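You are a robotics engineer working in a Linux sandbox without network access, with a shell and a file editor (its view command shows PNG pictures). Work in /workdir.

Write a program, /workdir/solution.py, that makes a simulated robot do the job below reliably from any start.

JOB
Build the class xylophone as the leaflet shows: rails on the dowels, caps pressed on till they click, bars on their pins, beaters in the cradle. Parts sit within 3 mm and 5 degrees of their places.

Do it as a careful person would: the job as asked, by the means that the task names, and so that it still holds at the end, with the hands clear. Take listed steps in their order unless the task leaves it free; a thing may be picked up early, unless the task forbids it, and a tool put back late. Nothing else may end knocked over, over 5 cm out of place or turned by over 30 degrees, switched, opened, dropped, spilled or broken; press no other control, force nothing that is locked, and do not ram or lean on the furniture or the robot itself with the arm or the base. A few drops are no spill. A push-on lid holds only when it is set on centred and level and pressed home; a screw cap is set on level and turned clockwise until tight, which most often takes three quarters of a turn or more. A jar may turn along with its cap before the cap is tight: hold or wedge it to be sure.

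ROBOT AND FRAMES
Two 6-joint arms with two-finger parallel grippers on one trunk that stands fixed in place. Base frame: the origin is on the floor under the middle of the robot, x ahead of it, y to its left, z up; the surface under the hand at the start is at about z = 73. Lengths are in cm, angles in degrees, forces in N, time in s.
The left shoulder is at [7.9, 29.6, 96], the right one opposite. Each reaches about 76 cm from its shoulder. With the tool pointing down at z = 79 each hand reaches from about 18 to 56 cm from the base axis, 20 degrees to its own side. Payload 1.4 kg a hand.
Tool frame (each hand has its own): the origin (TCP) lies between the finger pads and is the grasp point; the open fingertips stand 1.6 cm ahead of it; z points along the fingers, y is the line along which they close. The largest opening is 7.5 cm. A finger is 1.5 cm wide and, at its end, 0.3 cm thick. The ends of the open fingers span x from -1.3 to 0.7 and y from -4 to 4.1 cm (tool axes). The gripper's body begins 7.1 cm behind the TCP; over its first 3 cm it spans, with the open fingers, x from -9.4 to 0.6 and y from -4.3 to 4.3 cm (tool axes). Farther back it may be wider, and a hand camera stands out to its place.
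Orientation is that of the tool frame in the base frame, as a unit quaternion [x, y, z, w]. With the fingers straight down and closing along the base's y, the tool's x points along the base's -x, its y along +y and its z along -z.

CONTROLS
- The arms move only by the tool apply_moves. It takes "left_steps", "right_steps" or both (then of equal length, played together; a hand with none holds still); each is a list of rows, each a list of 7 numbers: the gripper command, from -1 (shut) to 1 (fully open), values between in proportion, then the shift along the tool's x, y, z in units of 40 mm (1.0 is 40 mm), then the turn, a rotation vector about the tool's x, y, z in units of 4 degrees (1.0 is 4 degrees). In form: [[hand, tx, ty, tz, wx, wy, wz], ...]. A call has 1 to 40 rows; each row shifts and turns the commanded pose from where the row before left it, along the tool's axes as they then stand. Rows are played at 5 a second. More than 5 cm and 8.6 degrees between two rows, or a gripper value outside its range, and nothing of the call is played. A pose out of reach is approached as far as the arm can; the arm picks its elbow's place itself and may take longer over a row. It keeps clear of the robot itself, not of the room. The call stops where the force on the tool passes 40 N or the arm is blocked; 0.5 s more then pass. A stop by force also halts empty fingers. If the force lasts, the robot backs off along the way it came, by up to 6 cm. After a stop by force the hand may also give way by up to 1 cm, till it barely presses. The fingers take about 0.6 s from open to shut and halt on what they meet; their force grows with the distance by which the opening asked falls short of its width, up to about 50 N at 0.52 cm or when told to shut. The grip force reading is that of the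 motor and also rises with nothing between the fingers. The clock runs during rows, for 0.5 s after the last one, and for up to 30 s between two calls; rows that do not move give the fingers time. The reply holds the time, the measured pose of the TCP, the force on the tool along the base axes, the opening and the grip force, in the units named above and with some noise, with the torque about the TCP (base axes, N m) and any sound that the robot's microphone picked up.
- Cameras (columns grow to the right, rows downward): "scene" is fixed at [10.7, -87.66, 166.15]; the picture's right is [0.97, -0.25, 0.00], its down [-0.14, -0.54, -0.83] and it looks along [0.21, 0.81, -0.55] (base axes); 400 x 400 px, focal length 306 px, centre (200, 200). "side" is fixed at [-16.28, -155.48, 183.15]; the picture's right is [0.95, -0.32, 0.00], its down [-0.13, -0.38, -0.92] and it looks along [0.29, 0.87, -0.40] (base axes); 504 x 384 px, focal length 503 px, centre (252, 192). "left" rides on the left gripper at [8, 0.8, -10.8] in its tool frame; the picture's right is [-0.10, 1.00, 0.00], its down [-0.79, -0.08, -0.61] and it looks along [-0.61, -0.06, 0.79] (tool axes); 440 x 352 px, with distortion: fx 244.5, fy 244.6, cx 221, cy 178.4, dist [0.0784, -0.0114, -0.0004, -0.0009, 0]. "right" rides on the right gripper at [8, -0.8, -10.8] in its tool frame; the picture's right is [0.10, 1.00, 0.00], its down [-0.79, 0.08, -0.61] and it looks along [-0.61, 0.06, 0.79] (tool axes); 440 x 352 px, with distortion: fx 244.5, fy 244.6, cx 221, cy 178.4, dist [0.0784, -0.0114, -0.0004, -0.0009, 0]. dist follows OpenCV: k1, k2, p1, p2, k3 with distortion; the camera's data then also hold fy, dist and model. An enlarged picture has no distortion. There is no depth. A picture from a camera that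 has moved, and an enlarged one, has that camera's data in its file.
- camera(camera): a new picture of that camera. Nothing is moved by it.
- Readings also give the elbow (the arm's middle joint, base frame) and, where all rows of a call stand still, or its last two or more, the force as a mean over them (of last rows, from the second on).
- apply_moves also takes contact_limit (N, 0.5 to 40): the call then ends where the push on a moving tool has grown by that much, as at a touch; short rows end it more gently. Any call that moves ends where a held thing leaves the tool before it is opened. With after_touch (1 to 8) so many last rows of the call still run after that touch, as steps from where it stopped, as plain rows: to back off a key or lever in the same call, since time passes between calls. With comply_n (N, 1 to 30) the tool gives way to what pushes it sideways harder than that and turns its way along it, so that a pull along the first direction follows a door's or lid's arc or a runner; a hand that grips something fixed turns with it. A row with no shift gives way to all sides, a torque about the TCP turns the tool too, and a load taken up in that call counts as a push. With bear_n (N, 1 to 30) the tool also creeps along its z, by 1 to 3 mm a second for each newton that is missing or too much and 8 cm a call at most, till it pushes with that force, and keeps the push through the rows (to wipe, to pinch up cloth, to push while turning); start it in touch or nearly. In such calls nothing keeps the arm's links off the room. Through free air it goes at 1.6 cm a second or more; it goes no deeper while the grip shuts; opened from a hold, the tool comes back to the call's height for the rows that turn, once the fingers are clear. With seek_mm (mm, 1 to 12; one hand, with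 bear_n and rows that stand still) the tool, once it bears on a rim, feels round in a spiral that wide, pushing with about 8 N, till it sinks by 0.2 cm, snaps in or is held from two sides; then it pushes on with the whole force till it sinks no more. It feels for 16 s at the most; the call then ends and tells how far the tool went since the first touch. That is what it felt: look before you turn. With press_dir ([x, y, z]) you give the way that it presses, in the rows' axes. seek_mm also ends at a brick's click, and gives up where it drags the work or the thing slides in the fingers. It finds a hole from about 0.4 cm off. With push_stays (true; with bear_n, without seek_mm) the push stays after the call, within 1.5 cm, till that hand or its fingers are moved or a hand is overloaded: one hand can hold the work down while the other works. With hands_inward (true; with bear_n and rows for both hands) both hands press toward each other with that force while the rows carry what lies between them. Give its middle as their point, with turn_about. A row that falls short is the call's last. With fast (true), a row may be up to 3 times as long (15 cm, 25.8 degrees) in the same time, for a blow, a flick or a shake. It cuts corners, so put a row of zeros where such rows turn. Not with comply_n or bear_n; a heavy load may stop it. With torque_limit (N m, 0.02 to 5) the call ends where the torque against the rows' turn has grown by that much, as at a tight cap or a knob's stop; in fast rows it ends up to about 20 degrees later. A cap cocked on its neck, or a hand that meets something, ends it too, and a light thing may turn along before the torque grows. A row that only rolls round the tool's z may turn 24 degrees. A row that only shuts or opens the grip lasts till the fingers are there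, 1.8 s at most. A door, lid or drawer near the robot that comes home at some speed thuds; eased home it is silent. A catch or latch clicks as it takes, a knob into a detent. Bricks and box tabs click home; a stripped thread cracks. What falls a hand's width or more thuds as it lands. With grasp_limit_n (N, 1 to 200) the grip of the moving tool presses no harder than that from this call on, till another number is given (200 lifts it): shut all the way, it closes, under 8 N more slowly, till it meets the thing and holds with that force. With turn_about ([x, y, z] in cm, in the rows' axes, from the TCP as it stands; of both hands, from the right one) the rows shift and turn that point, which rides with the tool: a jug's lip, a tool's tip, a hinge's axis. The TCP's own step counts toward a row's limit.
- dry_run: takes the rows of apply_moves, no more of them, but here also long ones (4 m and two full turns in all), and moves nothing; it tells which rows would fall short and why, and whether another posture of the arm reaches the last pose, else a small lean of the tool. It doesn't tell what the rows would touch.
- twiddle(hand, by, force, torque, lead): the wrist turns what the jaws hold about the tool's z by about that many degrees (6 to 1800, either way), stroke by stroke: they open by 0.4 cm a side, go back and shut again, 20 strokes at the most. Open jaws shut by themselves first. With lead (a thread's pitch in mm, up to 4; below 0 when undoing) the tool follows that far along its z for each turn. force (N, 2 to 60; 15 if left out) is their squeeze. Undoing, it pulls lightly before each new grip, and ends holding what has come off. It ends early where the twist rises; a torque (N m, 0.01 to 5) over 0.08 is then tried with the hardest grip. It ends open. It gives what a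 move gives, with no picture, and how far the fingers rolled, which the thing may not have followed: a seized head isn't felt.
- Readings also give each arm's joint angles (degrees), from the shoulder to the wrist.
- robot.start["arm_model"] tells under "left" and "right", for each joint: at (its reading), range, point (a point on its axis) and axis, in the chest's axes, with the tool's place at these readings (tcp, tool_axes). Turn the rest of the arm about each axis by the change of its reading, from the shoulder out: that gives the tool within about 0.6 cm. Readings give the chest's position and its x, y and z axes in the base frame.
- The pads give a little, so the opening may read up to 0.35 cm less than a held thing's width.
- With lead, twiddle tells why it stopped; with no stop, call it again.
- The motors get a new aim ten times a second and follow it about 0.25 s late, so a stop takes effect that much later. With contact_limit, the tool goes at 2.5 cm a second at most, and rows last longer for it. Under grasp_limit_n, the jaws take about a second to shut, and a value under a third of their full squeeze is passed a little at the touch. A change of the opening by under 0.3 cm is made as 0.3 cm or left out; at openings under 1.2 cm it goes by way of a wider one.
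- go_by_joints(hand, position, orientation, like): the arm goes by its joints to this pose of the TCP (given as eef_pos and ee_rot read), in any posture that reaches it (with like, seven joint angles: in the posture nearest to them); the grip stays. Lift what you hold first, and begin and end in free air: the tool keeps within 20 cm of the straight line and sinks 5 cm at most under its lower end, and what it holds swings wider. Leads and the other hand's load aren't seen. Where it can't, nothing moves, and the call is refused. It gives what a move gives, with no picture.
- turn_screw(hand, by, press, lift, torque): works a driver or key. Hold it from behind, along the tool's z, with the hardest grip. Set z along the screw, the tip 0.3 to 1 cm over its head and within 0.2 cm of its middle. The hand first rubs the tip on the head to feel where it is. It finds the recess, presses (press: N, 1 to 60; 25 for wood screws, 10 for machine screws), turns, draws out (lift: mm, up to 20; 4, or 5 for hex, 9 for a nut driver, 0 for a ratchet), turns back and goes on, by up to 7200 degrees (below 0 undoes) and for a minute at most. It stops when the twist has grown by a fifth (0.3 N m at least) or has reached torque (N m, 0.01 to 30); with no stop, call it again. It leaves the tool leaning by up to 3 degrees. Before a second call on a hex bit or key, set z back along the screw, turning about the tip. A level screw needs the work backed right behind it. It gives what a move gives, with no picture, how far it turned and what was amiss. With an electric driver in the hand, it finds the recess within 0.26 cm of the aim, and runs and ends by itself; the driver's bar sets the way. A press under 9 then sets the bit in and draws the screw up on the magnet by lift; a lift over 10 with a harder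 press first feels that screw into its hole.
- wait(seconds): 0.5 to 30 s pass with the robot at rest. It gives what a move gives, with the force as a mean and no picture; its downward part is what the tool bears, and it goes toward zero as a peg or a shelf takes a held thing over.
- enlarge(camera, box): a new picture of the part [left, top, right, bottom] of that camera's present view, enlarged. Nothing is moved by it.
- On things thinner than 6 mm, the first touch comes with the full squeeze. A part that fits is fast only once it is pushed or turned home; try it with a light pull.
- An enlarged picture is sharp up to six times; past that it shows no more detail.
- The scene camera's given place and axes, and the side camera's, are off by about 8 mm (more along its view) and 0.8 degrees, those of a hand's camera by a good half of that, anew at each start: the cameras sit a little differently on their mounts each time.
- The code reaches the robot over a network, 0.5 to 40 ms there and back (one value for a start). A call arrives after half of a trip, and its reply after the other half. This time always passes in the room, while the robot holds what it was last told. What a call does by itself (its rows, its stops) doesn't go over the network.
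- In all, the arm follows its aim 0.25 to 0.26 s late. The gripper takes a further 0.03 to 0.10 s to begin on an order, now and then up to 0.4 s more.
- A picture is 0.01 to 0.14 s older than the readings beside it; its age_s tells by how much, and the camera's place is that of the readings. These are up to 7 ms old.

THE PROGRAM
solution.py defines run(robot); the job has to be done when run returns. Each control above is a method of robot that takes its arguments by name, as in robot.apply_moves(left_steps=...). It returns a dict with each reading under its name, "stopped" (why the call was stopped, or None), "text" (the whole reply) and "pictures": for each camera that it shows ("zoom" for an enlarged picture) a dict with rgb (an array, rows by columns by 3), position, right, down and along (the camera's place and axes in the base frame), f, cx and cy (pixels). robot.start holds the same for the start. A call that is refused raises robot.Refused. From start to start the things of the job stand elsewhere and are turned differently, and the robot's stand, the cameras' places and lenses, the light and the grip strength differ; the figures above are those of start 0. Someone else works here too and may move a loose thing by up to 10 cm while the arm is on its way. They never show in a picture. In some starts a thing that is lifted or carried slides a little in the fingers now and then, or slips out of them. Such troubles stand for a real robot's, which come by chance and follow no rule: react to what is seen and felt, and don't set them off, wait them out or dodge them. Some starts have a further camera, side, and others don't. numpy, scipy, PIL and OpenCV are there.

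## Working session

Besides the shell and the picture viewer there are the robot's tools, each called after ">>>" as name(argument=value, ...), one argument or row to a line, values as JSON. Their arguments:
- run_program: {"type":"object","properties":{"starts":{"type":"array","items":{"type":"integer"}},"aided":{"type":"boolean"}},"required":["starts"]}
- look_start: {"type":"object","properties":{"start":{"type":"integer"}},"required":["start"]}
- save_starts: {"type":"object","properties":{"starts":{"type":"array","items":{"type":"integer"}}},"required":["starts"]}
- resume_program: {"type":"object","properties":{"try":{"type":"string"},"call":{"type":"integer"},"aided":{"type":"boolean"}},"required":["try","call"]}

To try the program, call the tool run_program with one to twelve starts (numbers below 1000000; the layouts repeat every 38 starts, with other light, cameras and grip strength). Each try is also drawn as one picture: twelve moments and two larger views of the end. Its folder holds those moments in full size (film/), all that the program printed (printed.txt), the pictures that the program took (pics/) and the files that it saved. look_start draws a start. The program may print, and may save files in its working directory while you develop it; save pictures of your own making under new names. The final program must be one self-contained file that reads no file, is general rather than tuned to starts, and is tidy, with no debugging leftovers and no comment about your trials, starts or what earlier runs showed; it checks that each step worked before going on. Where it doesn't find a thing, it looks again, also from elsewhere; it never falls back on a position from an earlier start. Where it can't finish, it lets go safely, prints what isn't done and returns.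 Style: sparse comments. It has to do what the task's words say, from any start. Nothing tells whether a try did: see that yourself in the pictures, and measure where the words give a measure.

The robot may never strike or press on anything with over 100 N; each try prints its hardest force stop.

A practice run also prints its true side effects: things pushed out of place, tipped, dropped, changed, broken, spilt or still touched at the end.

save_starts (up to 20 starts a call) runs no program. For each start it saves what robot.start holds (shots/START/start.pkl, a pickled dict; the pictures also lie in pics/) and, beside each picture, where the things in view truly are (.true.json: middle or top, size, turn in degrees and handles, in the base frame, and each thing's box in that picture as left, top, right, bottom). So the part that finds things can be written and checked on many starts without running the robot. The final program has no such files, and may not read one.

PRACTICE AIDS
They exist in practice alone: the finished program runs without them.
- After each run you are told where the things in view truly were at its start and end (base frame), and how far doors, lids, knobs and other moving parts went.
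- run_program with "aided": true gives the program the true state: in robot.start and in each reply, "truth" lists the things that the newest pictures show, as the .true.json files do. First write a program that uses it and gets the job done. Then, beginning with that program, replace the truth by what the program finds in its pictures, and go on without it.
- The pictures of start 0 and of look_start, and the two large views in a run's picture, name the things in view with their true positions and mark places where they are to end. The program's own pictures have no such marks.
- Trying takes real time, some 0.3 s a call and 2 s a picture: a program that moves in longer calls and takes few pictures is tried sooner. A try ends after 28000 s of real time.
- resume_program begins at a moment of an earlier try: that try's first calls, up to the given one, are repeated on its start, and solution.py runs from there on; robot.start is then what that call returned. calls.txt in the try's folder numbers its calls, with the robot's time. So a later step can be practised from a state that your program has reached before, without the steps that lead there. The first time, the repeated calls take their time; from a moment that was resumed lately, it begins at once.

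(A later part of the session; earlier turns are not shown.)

```bash
cd /workdir && sed -n 930,1420p solution.py
```

```text
            self.stances = stances(spins(X, (0, 90)), 0, 0, 3) + stances(spins(X, (20, -20, 60, -60)), 14, 14, 3)
            rests = [spins(X, (25, -25, 50, -50)), spins(Y, (80, -80)), spins(X, (90, -90)), spins(X, [180])]
        self.shades = [self.colour] + ["felt"] * (self.colour == "red")
        self.name = kind + " bar" if kind in BARS else kind
        points = np.vstack([s.edges[:, 0] for s in self.shape])
        self.cloud = points[np.unique(np.rint(points / 0.5), axis=0, return_index=True)[1]]
        self.soles = self.cloud[self.cloud[:, 2] < 1.45]
        if kind == "cap":
            self.soles = self.mark + 0.79 * np.r_[np.eye(3), -np.eye(3)]
        self.rests = [np.array([self.lying(T) for T in way]) for way in [spins(Y, [-1.9 * (kind == "beater")])] + rests]

    @property
    def firm(self):
        return self.fitted and self.kind in ("rail", "cap")

    def lose(self, near=None):
        self.last = apply(self.T, self.mark) if near is None else near
        self.T, self.hint, self.fitted = None, (0.5, None), False

    def misses(self, T, target):
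        """How far its keys are, when it is at T, from theirs at the target."""
        return apply(T, self.keys) - apply(target, self.keys)

    def seated(self, target, lift=0.45):
        """Pins and dowels leave no room for small misses, but a beater can lie anywhere along its notches."""
        miss = self.misses(self.T, target)
        play = (0.45, 0.22) if self.kind == "beater" else 0.6
        return (np.abs(miss[:, :2]) < play).all() and miss[:, 2].max() < lift

    def about(self, T, turn):
        """T turned about the part's mark, in its own axes."""
        return T @ pose(self.mark) @ pose(R=rot(turn)) @ pose(-self.mark)

    def lying(self, T):
        """The pose with T's tilt that it gets when it is tipped over its lowest point on a flat top."""
        yaw = np.arctan2(-T[0, 1], T[1, 1]) if self.kind == "cap" else yaw_of(T) * (T[2, 0] ** 2 < 0.9)
        R = rot(-Z * yaw) @ T[:3, :3]
        lowest = self.cloud[(self.cloud @ R[2]).argmin()]
        return pose(lowest * (1, 1, 0) - R @ lowest, R)

    def tilt(self, T):
        """The turn, in its own axes, that would lay it as on a flat top."""
        return np.cross(max(self.ups, key=lambda up: up @ T[2, :3]), T[2, :3])

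    def settled(self, T):
        """Where it comes to lie when it is let go at T on a flat top."""
        pivot, up = pose(self.cloud[(self.cloud @ T[2, :3]).argmin()]), T[2, :3]
        turns = [unit(np.cross(other, up)) * np.arccos(min(other @ up, 1)) for other in self.ups]
        poses = [T @ pivot @ pose(R=rot(turn)) @ inv(pivot) for turn in sorted(turns, key=np.linalg.norm)]
        return next((P for P in poses if apply(P, self.mark)[2] < apply(T, self.mark)[2] + 0.01), T)

    def level(self, T):
        return np.linalg.norm(self.tilt(T)) < 3 * DEG

    def upright(self, T):
        return self.level(T) and T[2, 2] > 0.9

    def unsteady(self, relief, poses):
        """What speaks against it lying at these poses: a half that hangs in the air, or points sunk in something."""
        soles = self.soles[::1 + len(self.soles) // 70]
        gaps = relief.gaps(poses, soles[:, None], 0.1)
        air = np.maximum(*(gaps[:, (soles[:, 0] - 0.4 * self.mark[0]) * half > -0.6].min(1) for half in (1, -1)))
        sunk = np.clip(-gaps - 0.15, 0, 1.5)
        return 0.1 * (np.clip(air - 0.15, 0, 2) + sunk.max(1)) + 0.3 * sunk.mean(1)

    def unrolled(self, T):
        """T with a round part's y laid level."""
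        if self.kind == "beater":
            return self.about(T, -X * np.arctan2(T[2, 1], T[2, 2]))
        return self.about(T, Z * np.arctan2(T[2, 1], T[2, 0])) if self.kind == "cap" and abs(T[2, 2]) < 0.99 else T

    def doubt(self, T):
        """How far off a pose at which it was seen may be."""
        turn = 8 if self.kind == "cap" else 3
        return spread((0.3, 0.3, 0.08), (0.5, 0.5, turn)) if self.level(T) else spread(0.2, (4, turn, turn), T)

    def askew(self, up):
        """Further pinches: aslant on a cap on its side, across a rolled part, on an upturned rail's flanks."""
        if self.kind == "cap":
            angles = [a for a in range(15, 180, 15) if a != 90 and abs(up[2]) < 0.3]
            return [(self.mark, rot(up * a * DEG) @ Z, 2.1, 0.45, 2) for a in angles]
        if self.kind == "beater" or min(abs(up[1:])) < 0.26 and (self.kind != "rail" or up[2] > 0.5):
            return []
        y = unit(np.cross(up, X))
        corners = np.vstack([s.corners for s in self.shape[:2]]) - self.mark
        across, heights = corners @ y, corners @ unit(up - up[0] * X)
        depth = -min(heights[side * across > (side * across).max() - 0.1].max() for side in (1, -1))
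        middle = self.mark + y * (across.max() + across.min()) / 2
        ways = [(middle, y, np.ptp(across), np.clip(depth + 0.25, 0.25, 0.9))]
        ways += [(self.mark, Y, 1.8, 0.1)] * (self.kind == "rail" and bool(up[2] < -0.6))
        return [(middle + X * i * PIN_PITCH, *way, 1 + 0.3 * abs(i)) for middle, *way in ways for i in (0, 1, -1)]

    def grips(self, T):
        """The grips that pinch it when it lies at T."""
        grips, up = [], T[2, :3]
        pinches = self.pinches + self.askew(up)
        for (k, (middle, axis, width, depth, cost)), sign in itertools.product(enumerate(pinches), (1, -1)):
            if abs(axis @ up) < 0.3 or k >= len(self.pinches):
                y = sign * axis
                down = unit((up @ y) * y - up)
                for pitch in PITCHES:
                    z = rot(-y * pitch) @ down
                    pad = middle - down * (0.35 * np.cos(pitch) + 0.6 * abs(np.sin(pitch)) - depth)
                    grip = pose(pad - PAD * z, np.c_[np.cross(y, z), y, z])
                    if self.kind == "rail" and axis is X and apply(grip, FINGER_END)[:, 2].min() <= 1.3:
                        continue
                    if self.kind != "rail" or axis is X or abs(z[0]) < 0.3:
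                        grips.append((grip, width, k < len(self.pinches), cost + 2 * abs(axis @ up), (0.1, 0.1)))
        return Grips(*map(np.array, zip(*grips or [(T, 1, False, np.inf, (0, 0))])))


def finger_cloud(backs):
    """Points on a finger, so far back from its end, with its pad at y = 0."""
    points = []
    for back in backs:
        far, thick = -0.65 - 0.75 * back, max(0.3 + 0.18 * back, 0.46 * back - 0.5)
        for share in np.linspace(0, 1, 5 + int(1.5 * back)):
            points += [(0.62 + share * (far - 0.7), y, 1.6 - back) for y in (0, thick * (1 - 0.7 * share))]
    return np.array(points)


FINGER_END, MIRROR = finger_cloud(np.r_[0:3:0.4]), np.array([[(1, 1, 1)], [(1, -1, 1)]])


@functools.lru_cache
def hand_cloud(gap, ends=True):
    """Points on the fingers, the gripper's body and its camera, in the tool's axes."""
    fingers = (finger_cloud(np.r_[0 if ends else 3:9:0.75]) + Y * gap / 2) * MIRROR
    body = itertools.product(np.linspace(-9.4, 1, 8), np.linspace(-5, 5, 7), (-7, -11, -16))
    camera = np.array(list(itertools.product((-2.4, -0.8, 0.8, 2.4), (-3, -1.5, 0, 1.5, 3), (0.3, -2.6))))
    return np.vstack([*fingers, list(body), camera @ rot(-Y * 38 * DEG).T + (8, 0, -10.8)])


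class Relief:
    """How high a scene reaches over each spot of the table; the hand is to pass it by the clearance."""

    CELL, CORNER, SIZE = 0.1, np.array([5, -75]), np.array([950, 1500])

    def __init__(self, scene, clearance=0.6):
        self.tops, self.clearance = {0: np.zeros(self.SIZE, np.float32)}, clearance
        for solid, T in ((solid, T) for solids, T in scene for solid in solids):
            cells = self.cells(apply(T, solid.corners))
            area = tuple(map(slice, cells.min(0), cells.max(0) + 1))
            x, y = (index * self.CELL + corner for index, corner in zip(np.ogrid[area], self.CORNER))
            top, bottom = np.inf, -np.inf
            for a, b, c, d in solid.planes @ inv(T):
                height = (a * x + d + b * y).astype(np.float32) / np.float32(-c if abs(c) > 1e-6 else -1e-6)
                top, bottom = (np.minimum(top, height), bottom) if c > -1e-6 else (top, np.maximum(bottom, height))
            self.tops[0][area] = np.maximum(self.tops[0][area], np.where(top > bottom, top, 0))

    def cells(self, points):
        return np.clip(np.rint((points[..., :2] - self.CORNER) / self.CELL).astype(int), 0, self.SIZE - 1)

    def gaps(self, poses, points, margin=0):
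        """For each pose, how far these points stay over all that lies within the margin around them."""
        if margin not in self.tops:
            self.tops[margin] = cv2.dilate(self.tops[0], np.ones((2 * round(margin / self.CELL) + 1,) * 2))
        P = points.reshape(-1, 3) @ np.swapaxes(poses[..., :3, :3], -1, -2) + poses[..., None, :3, 3]
        gaps = P[..., 2] - self.tops[margin][tuple(np.moveaxis(self.cells(P), -1, 0))]
        return gaps.reshape(poses.shape[:-2] + points.shape[:-1]).min(-1)


class Kit:
    """The box on its board (T), and the parts. leeway scales the margins that are kept from what stands around."""

    def __init__(self):
        self.T, self.box, self.board, self.leeway = None, box_shape(), board_shape(), 2
        self.parts = [Part(kind) for kind in ("rail",) * 2 + ("cap",) * 4 + BARS + ("beater",) * 2]

    def steps(self):
        """The leaflet's steps, in order: the kind of part and its place in the box's axes."""
        for a, b in (DOWELS[:2], DOWELS[2:]):
            yield "rail", flat((a[0] + b[0]) / 2, 0, WALL_TOP, np.arctan2(a[1] - b[1], a[0] - b[0]))
        for x, y in DOWELS:
            yield "cap", flat(x, y, WALL_TOP + RAIL_TOP)
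        for i, colour in enumerate(BARS):
            yield colour, flat(MIDDLE, (3.5 - i) * BAR_PITCH, WALL_TOP + FELT_TOP)
        for x in NOTCHES:
            yield "beater", flat(x, 0, CRADLE_AXIS, -90 * DEG)

    def landmarks(self):
        """What stands firmly enough to tell where a camera is."""
        return [(self.box + self.board, self.T)] + [(p.shape, p.T) for p in self.parts if p.firm]

    def others(self, *but):
        return [(p.shape, p.T) for p in self.parts if p.T is not None and not p.firm and p not in but]

    def obstacles(self, but=None):
        return self.landmarks() + self.others(but) + [(surroundings(self.leeway), self.T)]

    def likely(self, part, T, eye):
        """What a rough pose seen from eye may stand for: the part lying level on something, or leaning on something."""
        relief, tilt, poses = Relief(self.obstacles(part)), part.tilt(T), []
        if np.linalg.norm(tilt) < 20 * DEG:
            level, slides = part.about(T, tilt), np.arange(-2, 2, 0.03)
            slid = np.array([shifted(level, unit(apply(T, part.mark) - eye) * slide) for slide in slides])
            gaps = np.abs(relief.gaps(slid, part.soles)) + part.unsteady(relief, slid)
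            if gaps.min() < 0.12:
                poses.append(slid[(gaps + 0.03 * np.abs(slides)).argmin()])
        ground = apply(T, part.cloud)[:, 2] - relief.gaps(T, part.cloud[:, None], 0.3)
        return poses + [T] * bool(np.ptp(ground) > 0.3 and not (poses and part.level(T)))

    def rests(self, part, point):
        """A beater's pose on the board's rest, if its head is about at that point."""
        poses = [self.T @ flat(0, side * REST_Y, REST_AXIS) for side in (1, -1)] * (part.kind == "beater")
        return [T for T in poses if np.linalg.norm((apply(T, part.mark) - point)[:2]) < 3.5]

    def spots(self, part, rest):
        """Poses at which the part can be let go at this tilt: on the bare board, or a rail across the box."""
        grid = itertools.product(np.arange(-17, 8, 3), np.arange(-33, 34, 3), np.arange(-180, 180, 30) * DEG)
        spots, cloud = np.array([flat(x, y, 0, yaw) for x, y, yaw in grid]), np.r_[part.cloud, apply(rest, part.cloud)]
        points = cloud[:, :2] @ spots[:, :2, :2].transpose(0, 2, 1) + spots[:, None, :2, 3]
        edge = 0.8 if part.kind == "rail" else 2.0
        free = (np.abs(points - (-4.3, 0)) < (16.5 - edge, 38 - edge)).all((1, 2))
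        free &= (np.abs(points) > (12.3, 18.3)).any(2).all(1)
        spots, points = spots[free], points[free, ::3]
        others = [apply(inv(self.T) @ p.T, p.cloud)[:, :2] for p in self.parts if p.T is not None and p is not part]
        spots = spots[cKDTree(np.vstack(others + [(0, 0)])).query(points, distance_upper_bound=2)[0].min(1) > 1.5]
        if part.kind == "rail" and rest[2, 2] > -0.3:
            spots = np.vstack([spots, flat(MIDDLE, 0, WALL_TOP, 90 * DEG) @ part.turns])
        return self.T @ spots @ rest


# ---------------------------------------------------------------- choosing arms, grips and ways

Move = namedtuple("Move", "cost arm grip target")
HOVER = 4.5
OUTERMOST = np.array([(-9.4, 5, -7, 1), (-9.4, -5, -7, 1), (9.7, 3, -9.1, 1), (9.7, -3, -9.1, 1)])


def effort(arm, T):
    """How awkward these tool poses are for the arm, with the lift above them; infinite out of reach."""
    q = arm.cal.joints(np.array([T, T + HOVER * np.outer((0, 0, 1, 0), (0, 0, 0, 1))]))
    least, stretch = slack(arm.side, q).min(0), np.clip(-q[..., 2].min(0) / (30 * DEG) - 1, 0, None)
    lean = np.arccos(np.clip(-T[..., 2, 2], -1, 1))
    height = (T[..., 2, :] @ OUTERMOST.T).min(-1) - TABLE
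    cost = (lean / (33 * DEG)) ** 3 + 1.5 * np.clip(1 - least / (15 * DEG), 0, 1) ** 2 + 2 * stretch ** 2
    cost += 0.6 * np.abs(T[..., 2, 0] + 0.2) + 2 * (height < BOARD_THICKNESS + 0.6)
    return np.where((least > 1.5 * DEG) & (lean < 52 * DEG) & (height > 0.6), cost, np.inf)


def room(relief, poses, widths, spares=(-0.1, 0.1, 0.3, 0.5, 0.8, 1.1, 1.5)):
    """For each tool pose on a part of that width, how far each finger can stand off; -1 if the hand doesn't fit."""
    free, widths = np.zeros((len(poses), 2, len(spares)), bool), np.broadcast_to(np.round(widths, 2), len(poses))
    for width in set(widths):
        same, ends = widths == width, (FINGER_END + np.outer(np.add(spares, width / 2), Y)[:, None]) * MIRROR[:, None]
        free[same] = relief.gaps(poses[same], ends) > -0.1
        free[same] &= relief.gaps(poses[same], hand_cloud(width + 1, False), 0.5)[:, None, None] > relief.clearance
    return np.r_[-1, spares][np.cumprod(free, -1).sum(-1)]


def hidden(arm, T, point):
    """Whether the point is out of the camera's picture, or behind the hand or the robot's plate, at these poses."""
    back = inv(arm.cal.base(arm.cal.x))
    right, down, ahead = np.moveaxis(inv(T @ arm.eye)[..., :3, :] @ np.r_[point, 1], -1, 0)
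    (x, _, z), point = np.moveaxis((back @ T @ arm.eye)[..., :3, 3], -1, 0), apply(back, point) - 1.3 * X
    front, _, top = PLATE.high - point
    behind = (x - point[0]) * top < front * np.maximum(z - point[2], top)
    return behind | (np.abs(right) > 0.8 * ahead) | (np.abs(down + 0.19 * ahead) > 0.41 * ahead)


def takes(relief, arm, part, T, shunned=()):
    """The grips with which the arm can take the part at T; those that were tried before count for less."""
    grips = part.grips(T)
    grips.cost[:] += effort(arm, T @ grips.pose) + 1.5 * hidden(arm, T @ grips.pose, apply(T, part.mark))
    for tried in (G for other, G in shunned if other is arm):
        grips.cost[:] += 0.5 * np.exp(-((grips.pose - tried) ** 2).sum((1, 2)) / 0.1)
    grips = grips.only(np.isfinite(grips.cost))
    free = room(relief, T @ grips.pose, grips.width)
    grips.cost[:] += 2 * np.clip(1 - free.min(1) / 1.1, 0, None) ** 2
    return grips._replace(spares=np.clip(free / 2, 0.1, part.spare)).only(free.min(1) > -1)


def best_move(relief, options, targets):
    """The easiest way to one of the targets with one of the arms' grips, or None."""
    moves = []
    for arm, grips in options:
        table = grips.cost + effort(arm, targets[:, None] @ grips.pose)
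        t, g = np.unravel_index(np.argsort(table, None)[:min(np.isfinite(table).sum(), 600)], table.shape)
        fitting = room(relief, targets[t] @ grips.pose[g], grips.width[g], [0.1]).min(1) > 0
        for t, g in zip(t[fitting][:1], g[fitting]):
            moves.append(Move(table[t, g], arm, grips.only(g), targets[t]))
    return min(moves, key=lambda move: move.cost, default=None)


def reach_costs(options, spots):
    """For each spot, the least effort of one of the arms' grips there, with that grip's own cost."""
    best = np.full(len(spots), np.inf)
    for arm, grips in options:
        grips = grips.only(np.argsort(grips.cost)[:min(np.isfinite(grips.cost).sum(), 160)])
        best = np.minimum(best, (grips.cost + effort(arm, spots[:, None] @ grips.pose)).min(1, initial=np.inf))
    return best


def plan(kit, arms, part, targets, shunned=()):
    """The next move toward one of the targets: there at once, or to a spot on the board where the part lies better.

    Where it will stay as it is set down, a further move has to lead on from there.
    """
    relief, best, goals = Relief(kit.obstacles(part), 0.3 * kit.leeway), None, targets
    options = [(arm, takes(relief, arm, part, part.T, shunned)) for arm in arms]
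    if part.T[2, 2] > 0.5:
        best = best_move(relief, [(arm, grips.only(grips.square)) for arm, grips in options], targets)
    for level, rests in enumerate(part.rests):
        if level and part.upright(part.T) or best and (level > 1 or best.cost < 3.5):
            break
        stays, spots, ranks = part.level(rests[0]), [], []
        for rest in rests:
            spots.append(kit.spots(part, rest))
            ranks.append(reach_costs(options, spots[-1]))
            if stays:
                grips = part.grips(rest)
                costs = [grips.cost + effort(arm, goals[:, None] @ grips.pose).min(0) for arm in arms]
                ranks[-1] += reach_costs(zip(arms, (grips._replace(cost=cost) for cost in costs)), spots[-1])
        spots = np.vstack(spots)
        ranks = np.hstack(ranks) + 0.01 * np.linalg.norm(spots[:, :3, 3] - part.T[:3, 3], axis=1)
        for k in np.argsort(ranks)[:min(np.isfinite(ranks).sum(), 25)]:
            if best and ranks[k] + 2 >= best.cost:
                break
            first, cost = best_move(relief, options, spots[k][None]), 2 if stays else 4
            if first and stays:
                second = best_move(relief, [(arm, takes(relief, arm, part, spots[k])) for arm in arms], goals)
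                cost += second.cost if second else np.inf
            if first and first.cost + cost < (best.cost if best else np.inf):
                best = first._replace(cost=first.cost + cost)
        goals = np.vstack([goals, np.random.default_rng(0).permutation(spots)[:60]])
    return best


def nearest_spot(kit, arm):
    """Where the arm can most easily set down what it holds: level if it can, else at its present tilt."""
    part, relief = arm.holds, Relief(kit.obstacles(arm.holds))
    for lift, rest in itertools.product((0, 0.5, 1.2), (part.rests[0][0], part.lying(arm.T @ inv(arm.grip)))):
        spots = pose(Z * lift) @ kit.spots(part, rest)
        costs = effort(arm, spots @ arm.grip) + 0.03 * np.linalg.norm(spots[:, :3, 3] - arm.T[:3, 3], axis=1)
        spots = spots[np.argsort(costs)[:np.isfinite(costs).sum()]]
        for spot in spots[room(relief, spots @ arm.grip, arm.gap, [0.5]).min(1) > 0]:
            return spot
    raise Trouble(f"there is no room to set the {part.name} down")


def view(arm, point, height):
    """A tool pose that high over the point from which the camera sees it past the fingers; None if out of reach."""
    bearing = np.arctan2(point[1] - 30 * arm.side, point[0] - 6)
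    angles = np.array(list(itertools.product(np.arange(-75, 76, 15), np.arange(-35, 41, 5)))) * DEG
    poses = np.array([tool((0, 0, point[2] + height), yaw, pitch) for yaw, pitch in angles])
    cameras = poses @ arm.eye
    rays = cameras[:, :3, :3] @ (0, -0.25, 1)
    poses[:, :2, 3] = (point - cameras[:, :3, 3] + rays * (cameras[:, 2, 3:] - point[2]) / rays[:, 2:])[:, :2]
    cost = np.abs(angles - (0.3 * bearing, 0)) @ (0.4, 1)
    cost += sum(hidden(arm, poses, point - X * back) for back in (0, 3, 6))
    cost[arm.slack(poses) < 5 * DEG] = np.inf
    return poses[cost.argmin()] if np.isfinite(cost).any() else None


def crossings(arm, a, b):
    """Ways from pose a to pose b, straight or on the arm's own arc. A load is turned away from the table's edge."""
    qa, qb = arm.cal.joints(np.array([a, b]))
    line = b[:3, 3] - a[:3, 3]
    moving, turning = np.linalg.norm(line) / 3.5, np.abs(qb - qa).max() / (6.5 * DEG)
    rows = max(moving, turning) / (0.5 if arm.holds else 0.7)
    shares = 0.5 - 0.5 * np.cos(np.linspace(0, np.pi, int(rows) + 2))
    arc = np.array([arm.cal.tool(q) for q in qa + np.outer(shares, qb - qa)])
    chord = a[:3, 3] + np.outer(shares, line)
    ways = [chord + bulge * (arc[:, :3, 3] - chord) for bulge in ((0, 0, 0), (1, 1, 0), (1, 1, 1))]
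    if arm.holds and turning > 1.3 * moving:
        ways.insert(0, a[:3, 3] + np.outer(1 - (1 - shares) ** 2 if line[0] > 0 else shares ** 2, line))
    for way in ways:
        arc[:, :3, 3] = way
        yield arc.copy()


def route(kit, arm, goal):
    """Tool poses from here to the goal: up, across as low as is safe, and down."""
    start, part = arm.T, arm.holds
    cloud, relief = hand_cloud(round(max(arm.gap, arm.opening), 1))[::2], Relief(kit.obstacles(part))
    if part:
        cloud = np.vstack([cloud, apply(inv(arm.grip), part.cloud)])
    least = min(arm.slack(start), arm.slack(goal), 1 * DEG) - 0.5 * DEG
    for height in np.arange(min(start[2, 3], goal[2, 3]), 104, 1.5):
        up, down = arm.ascent(start, height), arm.ascent(goal, height)[::-1]
        for across in crossings(arm, up[-1], down[0]):
            path, lowest = up[1:] + list(across) + down[1:], (cloud @ across[:, 2, :3].T + across[:, 2, 3]).min()
            if lowest > kit.T[2, 3] + 2.6 and relief.gaps(across, cloud, 1.3).min() > 1.3:
                if arm.slack(np.array(path)).min() > least:
                    return path
    raise Trouble("no free way for the arm")


# ---------------------------------------------------------------- looking

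class Eyes:
    """Keeps the arms' calibrations and the parts' poses up to date from the hands' cameras.

    vain lists the kinds of parts and the spots at which one seemed to lie, but didn't from close by.
    """

    def __init__(self, kit):
        self.kit, self.vain = kit, []

    def disprove(self, part):
        if part.T is not None:
            part.lose()
        self.vain.append((part.kind, part.last))

    def hand(self, arm, T, held=True):
        scene = [(hand_shade(round(arm.gap, 1)), T), ([PLATE], T @ inv(arm.T) @ arm.cal.base(arm.cal.x))]
        return scene + [(arm.holds.shape, T @ inv(arm.grip))] if held and arm.holds else scene

    def find_camera(self, arm):
        """Finds how the camera sits on the hand, from the open fingertips in its picture."""
        gap, here = round(arm.gap, 1), np.eye(4)
        pic = arm.photo(apply(arm.T, Z * 0.5), 2.4)
        match = Match([pic], arm.mount, [(fingertips(gap), here)], [], arm.mount[:3, 3], spread(0.45, 0.4),
                      [(hand_shade(gap, False), here)])
        return match.share, inv(match.moved(here)) @ arm.mount

    def find_box(self, arm):
        """Looks for the box's brown from above and calibrates the arm roughly by it; tells whether it is seen."""
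        pic, camera = arm.photo(), arm.T @ arm.eye
        x, y = np.mgrid[10:90:0.5, -60:60:0.5]
        P = apply(inv(camera), np.dstack([x, y, np.full_like(x, TABLE + 3.5)]))
        uv, free = pic.project(P), render(pic, camera, self.hand(arm, arm.T))[0] != "hand"
        free = ndimage.minimum_filter(free, 15).astype(np.float32)
        seen = pic.inside(uv) & (P[..., 2] > 5) & (sample(free, uv) > 0.5)
        light, red, yellow = np.moveaxis(sample(pic.tones, uv), -1, 0)
        bright = seen & (light >= np.percentile(light[seen], 70))
        light, red, yellow = (a - np.median(a[bright]) for a in (light, red, yellow))
        brown = (light < -0.3) & (red > 0.12) & (red < 0.75) & (yellow > 0)
        evidence = np.where(brown, 1, np.where(light < -0.3, -0.3, -1)).astype(np.float32) * seen
        best, grid = (300, None), np.dstack([*np.mgrid[-22:22.1:0.5, -22:22.1:0.5], np.zeros((89, 89))])
        for yaw in np.arange(-30, 31, 5) * DEG:
            outside = (np.abs(grid @ rot(Z * yaw))[..., :2] - (10.8, 16.75)).max(-1)
            kernel = np.where(outside < 0, 1, -0.7 * (outside < 2.5)).astype(np.float32)
            score = cv2.filter2D(evidence, -1, kernel, borderType=cv2.BORDER_CONSTANT) / 4 - 60 * abs(yaw)
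            k = np.unravel_index(score.argmax(), score.shape)
            if score[k] > best[0]:
                best = score[k], flat(x[k], y[k], TABLE + BOARD_THICKNESS, yaw)
        box = best[1]
        if box is None:
            return False
        if self.kit.T is None:
            self.kit.T = pose(box[:3, 3])
        H = np.eye(6)
        H[:3, 3:] = np.cross(box[:3, 3] - arm.T[:3, 3], np.eye(3))
        H = H[[0, 1, 5]] / np.array([[1.5], [1.5], [5 * DEG]])
        arm.cal.learn(arm.q, self.kit.T @ inv(box) @ arm.T, H.T @ H)
        return self.find_arm(arm, [pic])

    def find_arm(self, arm, pics):
        """Finds where the tool truly is, from the box, the board and the fitted parts in its pictures.

        The farther that is from where it should be, the more edges have to speak for it.
        """
        best = None
        for extra in (spread(0.08, 0.2), spread(0.6, 2)):
            T, cov = arm.T, 2 * arm.cal.doubt(arm.q) + extra
            for _ in range(3):
                match = Match(pics, T @ arm.eye, self.kit.landmarks(), self.hand(arm, T), T[:3, 3], cov,
                              self.kit.others(arm.holds))
                T, cov = inv(match.moved(np.eye(4))) @ T, spread(0.3, 1)
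                if np.linalg.norm(match.shift * (1, 1, 1, 20, 20, 20)) < 0.6 or match.count < 80:
                    break
            needed = min(25 + 4 * arm.cal.surprise(arm.q, T, match.info), 130)
            if match.share > 0.5 and match.count > needed and (not best or match.count > 1.15 * best[0]):
                best = match.count, T, match.info
                if match.share > 0.7:
                    break
        if best:
            arm.cal.learn(arm.q, *best[1:])
        return bool(best)

    def look(self, arm, point=None, zoom=2.5):
        arm.settle()
        pics = [arm.photo()] + ([] if point is None else [arm.photo(point, zoom)])
        self.find_arm(arm, pics)
        return pics

    def match(self, arm, pics, part, T, cov):
        """The part's pose near T that suits the pictures best, and the share of its outline seen there."""
        held = part is arm.holds
        others = self.kit.landmarks() + self.kit.others(part, arm.holds) + self.hand(arm, arm.T, not held)
        pivot = apply(arm.T, Z * PAD) if held else apply(T, part.mark)
        match = Match(pics, arm.T @ arm.eye, [(part.shape, T)], others, pivot, cov)
        if part.rolls is not None:
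            axis = T[:3, :3] @ part.rolls
            match.shift[3:] -= (match.shift[3:] @ axis) * axis
        return match.moved(T), match.share * (match.count >= 10)

    def patches(self, arm, pic, part):
        """Patches of the part's colour that nothing known explains, each as points just over the ground there."""
```

```bash
cd /workdir && sed -n 1420,1944p solution.py
```

```text
        """Patches of the part's colour that nothing known explains, each as points just over the ground there."""
        camera = arm.T @ arm.eye
        expected, ground = render(pic, camera, self.kit.obstacles(part) + self.hand(arm, arm.T))
        rays = pic.rays(np.indices(pic.size).T.astype(float)) @ camera[:3, :3].T
        reach = (ground + 0.8 - camera[2, 3]) / np.minimum(rays[..., 2], -0.01)
        size, mask = np.maximum(reach, 1) * (rays @ camera[:3, 2]) / pic.f, likeness(pic, expected, part.colour)
        free = ~ndimage.binary_dilation(np.isin(expected, part.shades + ["hand"]), iterations=3)
        if part.kind == "cap":
            mask = blobs(pic.rgb, 0.85 / size) & free
        else:
            mask = ndimage.binary_closing((mask > 0) & free, iterations=2)
        if part.kind == "rail":
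            table = ndimage.binary_erosion(expected == "table", iterations=3)
            mask |= (likeness(pic, expected, "wood") > 0) & table & free
        elif part.kind != "cap":
            inside = ndimage.distance_transform_edt(ndimage.binary_fill_holes(mask)) * size
            core = inside > (0.7 if part.kind == "beater" else 0.35)
            mask &= ndimage.distance_transform_edt(~core) * size < 0.8 if core.any() else False
        labels, count = ndimage.label(mask)
        for pixels in sorted((labels == k + 1 for k in range(count)), key=lambda pixels: -pixels.sum()):
            level = np.percentile(np.where(expected == "paper", self.kit.T[2, 3], ground)[pixels], 80) + 0.8
            P = camera[:3, 3] + rays[pixels] * (level - camera[2, 3]) / rays[pixels][:, 2:]
            grounded = np.isin(expected[pixels], ("", "paper")).mean() < 0.5
            if len(P) > 3 and grounded and max(16, self.kit.T[0, 3] - 28) < P[:, 0].mean() < 85:
                yield P

    def hunt(self, arm, pic, part, P):
        """Poses at which the part would show as the patch P, the likeliest first. Each stance breeds its own."""
        middle, (variances, axes), length = P.mean(0), np.linalg.eigh(np.cov(P[:, :2].T)), part.patch[0]
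        across, along = np.sqrt(12 * np.maximum(variances, 0))
        if across > 1.5 * part.patch[1] + 1 or along > 1.3 * length + 1 or along < 0.25 * length * (part.kind != "cap"):
            return []
        camera, rng = arm.T @ arm.eye, np.random.default_rng(0)
        contour = Contour(pic, camera, part, self.kit.obstacles(part) + self.hand(arm, arm.T))
        relief = Relief(self.kit.obstacles(part))
        sight, tips = middle - camera[:3, 3], np.array([tip for _, tip in part.stances])
        starts = flat(*middle, np.arctan2(axes[1, 1], axes[0, 1])) @ np.array([T for T, _ in part.stances])
        scale = np.c_[np.tile((0.3 + max(length - along, 0) / 2.5, 0.3, 1.5), (len(tips), 1)), tips * DEG][:, None]
        genes, groups = rng.normal(size=(len(tips), 400, 6)), np.arange(len(tips))[:, None]
        for size in 0.35 * 0.8 ** np.arange(12):
            d = (genes * scale).reshape(-1, 6)
            poses = np.repeat(starts, genes.shape[1], 0)
            poses[:, :3, 3] += d[:, :2] @ np.c_[axes[:, ::-1].T, (0, 0)] + d[:, 2:3] * unit(sight)
            turns, tilts = Rotation.from_euler("z", d[:, 5:]), Rotation.from_euler("xy", d[:, 3:5])
            poses[:, :3, :3] = turns.as_matrix() @ poses[:, :3, :3] @ tilts.as_matrix()
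            poses = poses @ pose(-part.mark)
            scores = contour.scores(poses, round(max(max(0.7 * size, 0.04) * pic.f / np.linalg.norm(sight), 1)))
            scores -= part.unsteady(relief, poses)
            order = np.argsort(-scores.reshape(len(tips), -1))[:, :12]
            best, picks = genes[groups, order], rng.integers(12, size=(3, 130))
            mixed = best[:, picks[0] // 2] + 0.6 * (best[:, picks[1]] - best[:, picks[2]])
            genes = np.hstack([best, mixed + 0.5 * size * rng.normal(size=mixed.shape)])
        found = poses.reshape(len(tips), -1, 4, 4)[groups, order][:, 0]
        best = scores.reshape(len(tips), -1).max(1) + 0.04 * ~tips[:, :2].any(1)
        order = [k for k in np.argsort(-best)[:3] if best[k] > best.max() - 0.08]
        least = max(best.max() - 0.25, 0.25)
        return [(part.unrolled(found[k]), best[k]) for k in dict.fromkeys([0] + order) if best[k] > least]

    def faced(self, arm, pics, part, T):
        """T, or for a bar T turned over: as its letters or their lack show, else as it was thought to lie."""
        if part.kind not in BARS:
            return T
        if part.T is not None and T[:3, 2] @ part.T[:3, 2] < -0.5:
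            T = part.about(T, X * np.pi)
        back, prints = inv(arm.T @ arm.eye), []
        toward = unit(inv(back @ T)[:3, 3] - part.mark)[2]
        scene = [(solids, back @ P) for solids, P in self.kit.obstacles(part) + self.hand(arm, arm.T)]
        letter = np.c_[np.mgrid[-0.62:0.62:9j, -0.62:0.62:9j].reshape(2, -1).T, np.full(81, BAR_TOP * (toward > 0))]
        for end in (1, -1) * bool(abs(toward) > 0.3):
            P = apply(back @ T, letter + X * end * (part.patch[0] / 2 - 1.35))
            if (cast(scene, unit(P))[0] > np.linalg.norm(P, axis=1) - 0.3).all():
                for pic in [pic for pic in pics if pic.inside(pic.project(P), 2).all()][-1:]:
                    dark, light = np.percentile(sample(pic.rgb, pic.project(P)[None])[0] + 14.0, (10, 90), 0)
                    contrast = np.log(light / dark).max() * (1.5 if part.kind == "pink" else 1)
                    glare = contrast < 0.42 and dark.min() > 164
                    prints += [contrast] * (not glare)
        wrong = prints and (max(prints) < 0.26 if toward > 0 else max(prints) > 0.42)
        return part.about(T, X * np.pi) if wrong else T

    def filled(self, arm, pic, part, T, reach):
        """For each pixel that should show the part's colour when it is at T, whether that colour is within reach."""
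        camera, scene = arm.T @ arm.eye, self.kit.obstacles(part) + self.hand(arm, arm.T, part is not arm.holds)
        expected, heights = render(pic, camera, scene + [(part.shape, T)])
        own = np.isin(expected, part.shades) & (heights > render(pic, camera, scene)[1])
        own &= ~ndimage.binary_dilation(expected == "hand", iterations=6)
        return ndimage.maximum_filter(likeness(pic, expected, part.colour), 2 * reach + 1)[own] > 0.3

    def lined_up(self, arm, pic, part, T):
        """T, or for a rail T moved on by whole pins: those look alike, so the felt's ends have to tell."""
        if part.kind != "rail":
            return T
        poses = [T @ pose(X * pins * PIN_PITCH) for pins in (0, 1, -1, 2, -2)]
        scores = [(2 * self.filled(arm, pic, part, P, 1) - 1).sum() - 100 * (k > 0) for k, P in enumerate(poses)]
        return poses[np.argmax(scores)]

    def plausible(self, arm, pic, part, T):
        """Whether most of the part, at T, is in the picture and clear of the hand, and a bar's colour fills it.

        A red bar on its edge may just as well be the felt of a rail that is still missing.
        """
        if part.kind == "red" and abs(T[2, 2]) < 0.9 and any(p.T is None for p in self.kit.parts if p.kind == "rail"):
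            return False
        back = inv(arm.T @ arm.eye)
        P, hand = apply(back @ T, part.cloud), [(solids, back @ H) for solids, H in self.hand(arm, arm.T)]
        if np.mean(pic.inside(pic.project(P)) & (cast(hand, unit(P))[0] > np.linalg.norm(P, axis=1))) < 0.5:
            return False
        fill = self.filled(arm, pic, part, T, 1) if part.kind in BARS else [1]
        return sum(fill) > 0.75 * len(fill)

    def detect(self, arm, pics, part):
        """The part's likeliest pose anywhere in the first picture, and how well it is seen there."""
        best, most, eye = (None, 0), 0, (arm.T @ arm.eye)[:3, 3]
        patches = list(itertools.islice(self.patches(arm, pics[0], part), 4))
        if part.T is not None:
            patches.sort(key=lambda P: np.linalg.norm(P.mean(0) - apply(part.T, part.mark)))
        for P in patches:
            for T in self.kit.rests(part, P.mean(0)):
                close = [pics[0], arm.photo(apply(T, part.mark), 4.5)]
                found, share = self.match(arm, close, part, T, spread((0.5, 0.2, 0.1), 0.3))
                if share > 0.65:
                    return found, 1
            close = [arm.photo(P.mean(0), 4.5)] if part.kind == "cap" else pics
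            doubt = sum(0.15 for kind, spot in self.vain if kind == part.kind and np.linalg.norm(spot - P.mean(0)) < 2)
            for rough, score in self.hunt(arm, close[0], part, P):
                for T in self.kit.likely(part, rough, eye):
                    found, share = self.match(arm, close, part, T, part.doubt(T))
                    share -= doubt
                    worth = share + (2 if part.kind == "cap" else 0.5) * score + 0.18 * part.level(T)
                    if worth > most and self.plausible(arm, pics[0], part, found):
                        sure = share + 0.15 if part.kind == "cap" else max(share, 0.45 * share + 0.55 * score)
                        best, most = (self.faced(arm, close, part, found), sure), worth
            if best[1] > 0.8:
                break
        return best

    def gone(self, arm, pic, part):
        """Whether the picture plainly shows the part's spot, with neither its colour nor its outline."""
        camera, mark = arm.T @ arm.eye, apply(part.T, part.mark)
        if not pic.inside(pic.project(apply(inv(camera), mark)), 10) or unit(mark - camera[:3, 3])[2] > -0.6:
            return False
        fill = self.filled(arm, pic, part, part.T, 3)
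        if len(fill) < 100 or fill.mean() > 0.4:
            return False
        return self.match(arm, [pic], part, part.T, part.doubt(part.T))[1] < 0.5

    def scan(self, arm, pics, least=0.78):
        """Forgets the loose parts that have gone from their spots, and looks for all whose poses are unknown."""
        parts, absent = [p for p in self.kit.parts if not p.fitted and p is not arm.holds], set()
        for part in parts:
            if part.T is not None and self.gone(arm, pics[0], part):
                part.lose()
        for part in parts:
            if part.T is None and part.kind not in absent:
                T, sure = self.detect(arm, pics, part)
                if sure > least:
                    part.T = T
                else:
                    part.hint = max(part.hint, (sure, T), key=lambda hint: hint[0])
                    absent.add(part.kind)

    def see_lying(self, arm, part, around=False):
        """Looks at a part where it is thought to lie, and with around at the others too; tells whether it is seen."""
        pics = self.look(arm, apply(part.T, part.mark))
        T, share = self.match(arm, pics, part, part.T, part.doubt(part.T))
        if share < 0.75 or around and not part.upright(T):
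            other, sure = self.detect(arm, pics, part)
            near = sure and np.linalg.norm(apply(other, part.cloud) - apply(T, part.mark), axis=1).min() < 1.6
            if sure > min(max(share + 0.1, 0.65), 0.8) and (near or share < 0.55):
                T, share = other, sure
        elif around:
            T = self.faced(arm, pics, part, T)
        if share > 0.5:
            T = self.lined_up(arm, pics[0], part, T)
            part.T = min(T @ part.turns, key=lambda T: np.linalg.norm(diff(T, part.T)[3:]))
        if around:
            self.scan(arm, pics)
        return share > 0.5 and part.T is not None

    def see_held(self, arm, target):
        """Looks at how the part sits between the fingers, and at its target; tells whether it is held."""
        part, point = arm.holds, apply(arm.T, Z * PAD)
        if part.kind == "rail":
            point = min(apply(target, part.keys + Z * 2), key=lambda key: np.linalg.norm(key - point))
        pics, held = self.look(arm, point), arm.T @ inv(arm.grip)
        T, share = self.match(arm, pics, part, held, spread((0.08, 0.06, 0.08), (0.7, 1.2, 0.7), arm.T))
        if share < 0.8:
            slide = spread((0.6, 0.1, 0.6), (2, 12, 2), arm.T)
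            other, better = self.match(arm, pics, part, self.match(arm, pics, part, held, slide)[0], 0.2 * slide)
            if better > share + (0.3 if part.kind == "beater" else 0.1):
                T, share = other, better
        if share > 0.5:
            arm.grip = inv(self.lined_up(arm, pics[0], part, T)) @ arm.T
        return share > 0.5


# ---------------------------------------------------------------- the job

class Job:
    def __init__(self, robot):
        self.kit = Kit()
        self.eyes = Eyes(self.kit)
        self.arms = [Arm(robot, "left"), Arm(robot, "right")]
        self.shunned = []

    def home(self, arm):
        return tool((26, 47 * arm.side, 95), 40 * DEG * arm.side, 10 * DEG)

    def park(self, arm):
        if np.linalg.norm(arm.T[:3, 3] - self.home(arm)[:3, 3]) > 8:
            arm.run(route(self.kit, arm, self.home(arm)))

    def find_bearings(self, arm):
        """Finds how the arm's camera sits, and then where the box is."""
        found, others = [], [tool((x, y * arm.side, 95), 0, 5 * DEG) for x, y in ((30, 35), (30, 25), (38, 42))]
        for T in [self.home(arm)] + others:
            arm.swing(T)
            found.append(self.eyes.find_camera(arm))
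            if found[-1][0] > 0.8:
                break
        arm.eye = max(found, key=lambda f: f[0])[1]
        for x, y in ((30, 8), (34, 20), (34, -4), (40, 10), (30, 32)):
            arm.swing(tool((x, y * arm.side, 97), 0, 5 * DEG))
            if self.eyes.find_box(arm):
                return
        raise Trouble("the box isn't seen")

    def travel(self, arm, goal, opening=0):
        self.park(self.arms[arm is self.arms[0]])
        if 0 < opening < arm.opening:
            arm.fingers(opening)
        arm.run(route(self.kit, arm, goal))
        if opening > arm.opening:
            arm.fingers(opening)
        arm.anchor()

    def camera_over(self, point, height):
        """Brings a camera over the point; returns its arm, or None if it doesn't get there."""
        arm = self.arms[int(point[1] < self.kit.T[1, 3])]
        goal = view(arm, point, height)
        if goal is not None:
            with contextlib.suppress(Trouble):
                self.travel(arm, goal, 7.5)
                return arm
        return None

    def look_at(self, point, height=19, least=0.78):
        arm = self.camera_over(point, height)
        if arm:
            self.eyes.scan(arm, self.eyes.look(arm), least)

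    def look_for(self, part, height, aside=0, around=True):
        arm = self.camera_over(apply(part.T, part.mark) + aside, height)
        return arm is not None and self.eyes.see_lying(arm, part, around)

    def read_letters(self, part):
        """Looks at a bar that stands on its edge from both sides, to tell its top from its underside."""
        for side in (1, -1):
            if part.kind in BARS and part.T is not None and abs(part.T[2, 1]) > 0.7:
                self.look_for(part, 14, side * 11 * unit(part.T[:3, 2] * (1, 1, 0)))

    def survey(self):
        for arm in self.arms:
            arm.swing(self.home(arm))
        for arm in self.arms:
            self.find_bearings(arm)
            for x, y in ((-16, 8), (-15, 30), (9, 35)):
                self.look_at(apply(self.kit.T, (x, y * arm.side, 0)))
            self.park(arm)

    def search(self, parts):
        """Looks all over till these parts are found: first where one was last, and in the end from closer by."""
        grid = [(19, 32), (5, 48), (-17, 46), (-22, 26), (-23, 6), (-6, 8), (6, 8), (-4, 28)]
        points = [apply(self.kit.T, (x, y * side, 0)) for x, y in grid for side in (-1, 1)]
        last = [np.r_[p.last[:2], self.kit.T[2, 3]] for p in parts if p.T is None and p.last is not None][:1]
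        if last:
            points = last + sorted(points, key=lambda point: np.linalg.norm(point - last[0]))
        for height, least in ((19, 0.72), (13, 0.6)):
            for point in points:
                if any(p.T is None for p in parts):
                    self.look_at(point, height, least)
            for part in parts:
                if part.T is None and part.hint[1] is not None:
                    part.T = part.hint[1]
                    if not self.look_for(part, 17):
                        self.eyes.disprove(part)
        for part in parts:
            part.last = None

    def find_again(self, arm, part, around=True):
        """Looks at the part that the arm has come for; it may have been moved meanwhile."""
        before = part.T
        if not self.eyes.see_lying(arm, part, around) and around:
            self.eyes.disprove(part)
            raise Trouble(f"the {part.name} isn't where it was")
        if np.linalg.norm(diff(part.T, before) * (1, 1, 1, 10, 10, 10)) > 1.2:
            raise Trouble(f"the {part.name} has moved")

    def pick(self, part, arm, grip):
        mark, approach = apply(part.T, part.mark), grip.pose @ pose(Y * (grip.spares[0] - grip.spares[1]) / 2)
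        hover = shifted(part.T @ approach, Z * HOVER)
        outlook = view(arm, mark, 15) if hidden(arm, hover, mark) else None
        self.travel(arm, hover if outlook is None else outlook, grip.width + grip.spares.sum())
        self.shunned.append((part, arm, grip.pose))
        self.find_again(arm, part)
        if outlook is not None:
            self.travel(arm, shifted(part.T @ approach, Z * HOVER))
            self.eyes.look(arm)
        for _ in range(3):
            goal = part.T @ approach
            up = unit(Z - goal[:3, 1] * goal[2, 1])
            arm.line(shifted(goal, up * 1.8), 0.7)
            if not arm.lower(goal, up=up):
                raise Trouble(f"the fingers don't get down around the {part.name}")
            self.find_again(arm, part, around=False)
            if np.linalg.norm(apply(arm.T, Z * PAD) - apply(part.T @ approach, Z * PAD)) < 0.45:
                break
        held = inv(part.T) @ arm.T
        held = held @ pose(Y * apply(inv(held) @ grip.pose, Z * PAD)[1])
        arm.fingers(0)
        if not (grip.width - 0.45 if grip.square else 0.6) < arm.gap < grip.width + 0.2:
            part.lose()
            raise Trouble(f"the fingers didn't close on the {part.name}")
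        arm.holds, arm.grip, arm.width = part, held, arm.gap
        arm.rise(2.5)

    def offset(self, arm, target):
        return arm.holds.misses(arm.T @ inv(arm.grip), target)

    def check_hold(self, arm, target):
        """A cap doesn't show against the box, nor a beater against the board; there the fingers' gap has to do."""
        faint = arm.holds.kind in ("cap", "beater")
        if not (abs(arm.gap - arm.width) < 0.3 and (self.eyes.see_held(arm, target) or faint)):
            raise Trouble(f"the {arm.holds.name} isn't seen between the fingers")
        if arm.slack(target @ arm.grip) < 0:
            raise Trouble(f"the {arm.holds.name} doesn't reach its place as it is held")

    def sink(self, arm, target, guide):
        """Lets the held part down onto its pins or dowels and leans on it lightly; tells whether it slid over them."""
        def height():
            return self.offset(arm, target)[:, 2].mean()

        arm.lower(shifted(target @ arm.grip, Z * (guide - 0.5)), free=False)
        for force in (3, 6):
            if height() > guide - 0.4 and not arm.clicked:
                arm.bear(-Z * force)
        return height() < guide - 0.4

    def lower_onto(self, arm, target):
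        """Brings the held part down over its pins or dowels, as far as it goes freely."""
        guide = arm.holds.guide
        self.check_hold(arm, target)
        if np.abs(self.offset(arm, shifted(target, Z * (guide + 2)))).max() > 0.8:
            arm.line(shifted(target @ arm.grip, Z * (guide + 2)), 0.7)
        for aside in [(0, 0, 0)] * 3 + [rot(Z * a * DEG) @ X * 0.15 for a in (0, 180, 90, 270)]:
            aim = shifted(target, aside)
            arm.lower(shifted(aim @ arm.grip, Z * (guide + 0.6)))
            self.check_hold(arm, target)
            if self.sink(arm, aim, guide) and not arm.clicked:
                arm.lower(target @ arm.grip, free=False)
                self.check_hold(arm, target)
                miss = np.abs(self.offset(arm, target))
                if miss[:, :2].max() < 0.45 and miss[:, 2].max() < 0.8:
                    return
            if arm.clicked:
                return
            arm.rise(guide + 1.5 - self.offset(arm, target)[:, 2].min())
        raise Trouble(f"the {arm.holds.name} doesn't go on")

    def press(self, arm):
        """Presses down harder and harder till it clicks, or the hand begins to tip.

        Far out, a firm push soon ends as blocked; the next one then starts afresh.
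        """
        start = arm.T
        for force in (10, 16, 21, 25, 29, 33, 37, 41):
            if arm.clicked or np.linalg.norm(diff(arm.T, start)[3:]) > 5 * DEG:
                break
            try:
                arm.bear(-Z * force)
            except Trouble as stop:
                if "blocked" not in str(stop):
                    break
        with contextlib.suppress(Trouble):
            arm.bear(-Z * 0)

    def let_go(self, arm):
        """Opens and rises; a hand that leans sideways first draws its lower finger out from under the part."""
        arm.holds = None
        arm.fingers(arm.gap + 0.5)
        if abs(arm.T[2, 1]) > 0.3:
            arm.line(arm.T @ pose(-Z * 2.5), 0.7)
        arm.rise(HOVER)

    def press_on(self, arm, target):
        """A cap that has clicked is let go whatever else happens: it would take the box along."""
        cap = arm.holds
        try:
            self.lower_onto(arm, target)
        except Trouble:
            if not arm.clicked:
                raise
        self.press(arm)
        cap.T, cap.fitted = target, arm.clicked
        self.let_go(arm)

    def lay_on(self, arm, target):
        part = arm.holds
        self.lower_onto(arm, target)
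        part.T = target = part.unrolled(target)
        self.let_go(arm)
        relief = Relief(self.kit.obstacles())
        arm.fingers(next((w for w in (6, 4.5, 3) if relief.gaps(arm.T, hand_cloud(w), 0.5) > 0.5), arm.opening))
        if self.eyes.see_lying(arm, part) and part.seated(target):
            part.T, part.fitted = target, True

    def put_on(self, arm, target):
        part, arm.clicked = arm.holds, False
        self.travel(arm, shifted(target @ arm.grip, Z * (part.guide + 2)))
        if part.kind == "cap":
            self.press_on(arm, target)
        else:
            self.lay_on(arm, target)
        if not part.fitted:
            raise Trouble(f"the {part.name} isn't seated")

    def set_down(self, arm, spot):
        part = arm.holds
        self.travel(arm, shifted(spot @ arm.grip, Z * HOVER))
        seen = self.eyes.see_held(arm, spot)
        arm.line(shifted(spot @ arm.grip, Z * 1.2), 0.7)
        arm.lower(shifted(spot @ arm.grip, -Z * 0.1), free=False)
        part.T = spot
        if not (seen and part.upright(spot)):
            part.lose()
            part.hint = 0.65, part.settled(spot)
        self.let_go(arm)

    def recover(self, arm):
        """Gets the hand empty and clear again after a step that went wrong."""
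        for _ in range(3):
            with contextlib.suppress(Trouble):
                if arm.holds:
                    arm.fingers(0)
                    if arm.gap < 0.5:
                        arm.holds.lose(arm.T[:3, 3])
                        arm.holds = None
                if arm.holds:
                    self.set_down(arm, nearest_spot(self.kit, arm))
                elif arm.T[2, 3] < self.kit.T[2, 3] + 11:
                    arm.fingers(max(arm.opening, arm.gap + 0.5))
                    arm.rise(HOVER)
                return
        raise Trouble(f"the {arm.hand} arm doesn't get clear")

    def choose(self, kind, targets):
        """The part of this kind that is easiest to bring to the targets, and its next move."""
        parts = [p for p in self.kit.parts if p.kind == kind and not p.fitted]
        for leeway in (2, 1, 0):
            self.kit.leeway = leeway
            self.search(parts + [p for p in self.kit.parts if p.last is not None])
            self.read_letters(parts[0])
            known = [p for p in parts if p.T is not None]
            if not known:
                raise Trouble(f"the {parts[0].name} isn't found")
            there = [p for p in known if (np.abs(apply(inv(self.kit.T), p.T[:3, 3])[:2]) < (11, 17)).all()]
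            moves = [(p, plan(self.kit, self.arms, p, targets, [s[1:] for s in self.shunned if s[0] is p]))
                     for p in there or known]
            if any(move for _, move in moves):
                return min((m for m in moves if m[1]), key=lambda m: m[1].cost)
            for part in there or known:
                if not self.look_for(part, 15):
                    self.eyes.disprove(part)
        raise Trouble(f"the {parts[0].name} can't be taken where it lies")

    def fit(self, kind, place):
        targets = self.kit.T @ place @ Part(kind).turns
        self.shunned = []
        for _ in range(16):
            part, move = self.choose(kind, targets)
            try:
                self.pick(part, move.arm, move.grip)
                if any(np.allclose(move.target, T) for T in targets):
                    self.put_on(move.arm, move.target)
                else:
                    self.set_down(move.arm, move.target)
            except Trouble:
                self.recover(move.arm)
            if part.fitted:
                return part
        raise Trouble(f"the {part.name} doesn't get to its place")

    def stays(self, part):
        """Looks at a fitted part once more; if two views both have it off its place, it counts as loose again."""
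        target = part.T
        for height in (15, 18):
            part.T = target
            if self.look_for(part, height, around=False) and part.seated(target, 0.9):
                part.T = target
                return True
        part.fitted = False
        return False

    def build(self):
        self.survey()
        self.search(self.kit.parts)
        for part, place in [(self.fit(kind, place), place) for kind, place in self.kit.steps()]:
            if not (part.firm or self.stays(part)):
                self.fit(part.kind, place)

    def finish(self):
        for arm in self.arms:
            with contextlib.suppress(Trouble):
                if self.kit.T is not None:
                    self.recover(arm)
                    self.park(arm)


def run(robot):
    job = Job(robot)
    try:
        job.build()
    except Exception as trouble:
        left = ", ".join(part.name for part in job.kit.parts if not part.fitted)
        print(f"Not finished: {trouble}. Still to be fitted: {left}.")
    job.finish()
```

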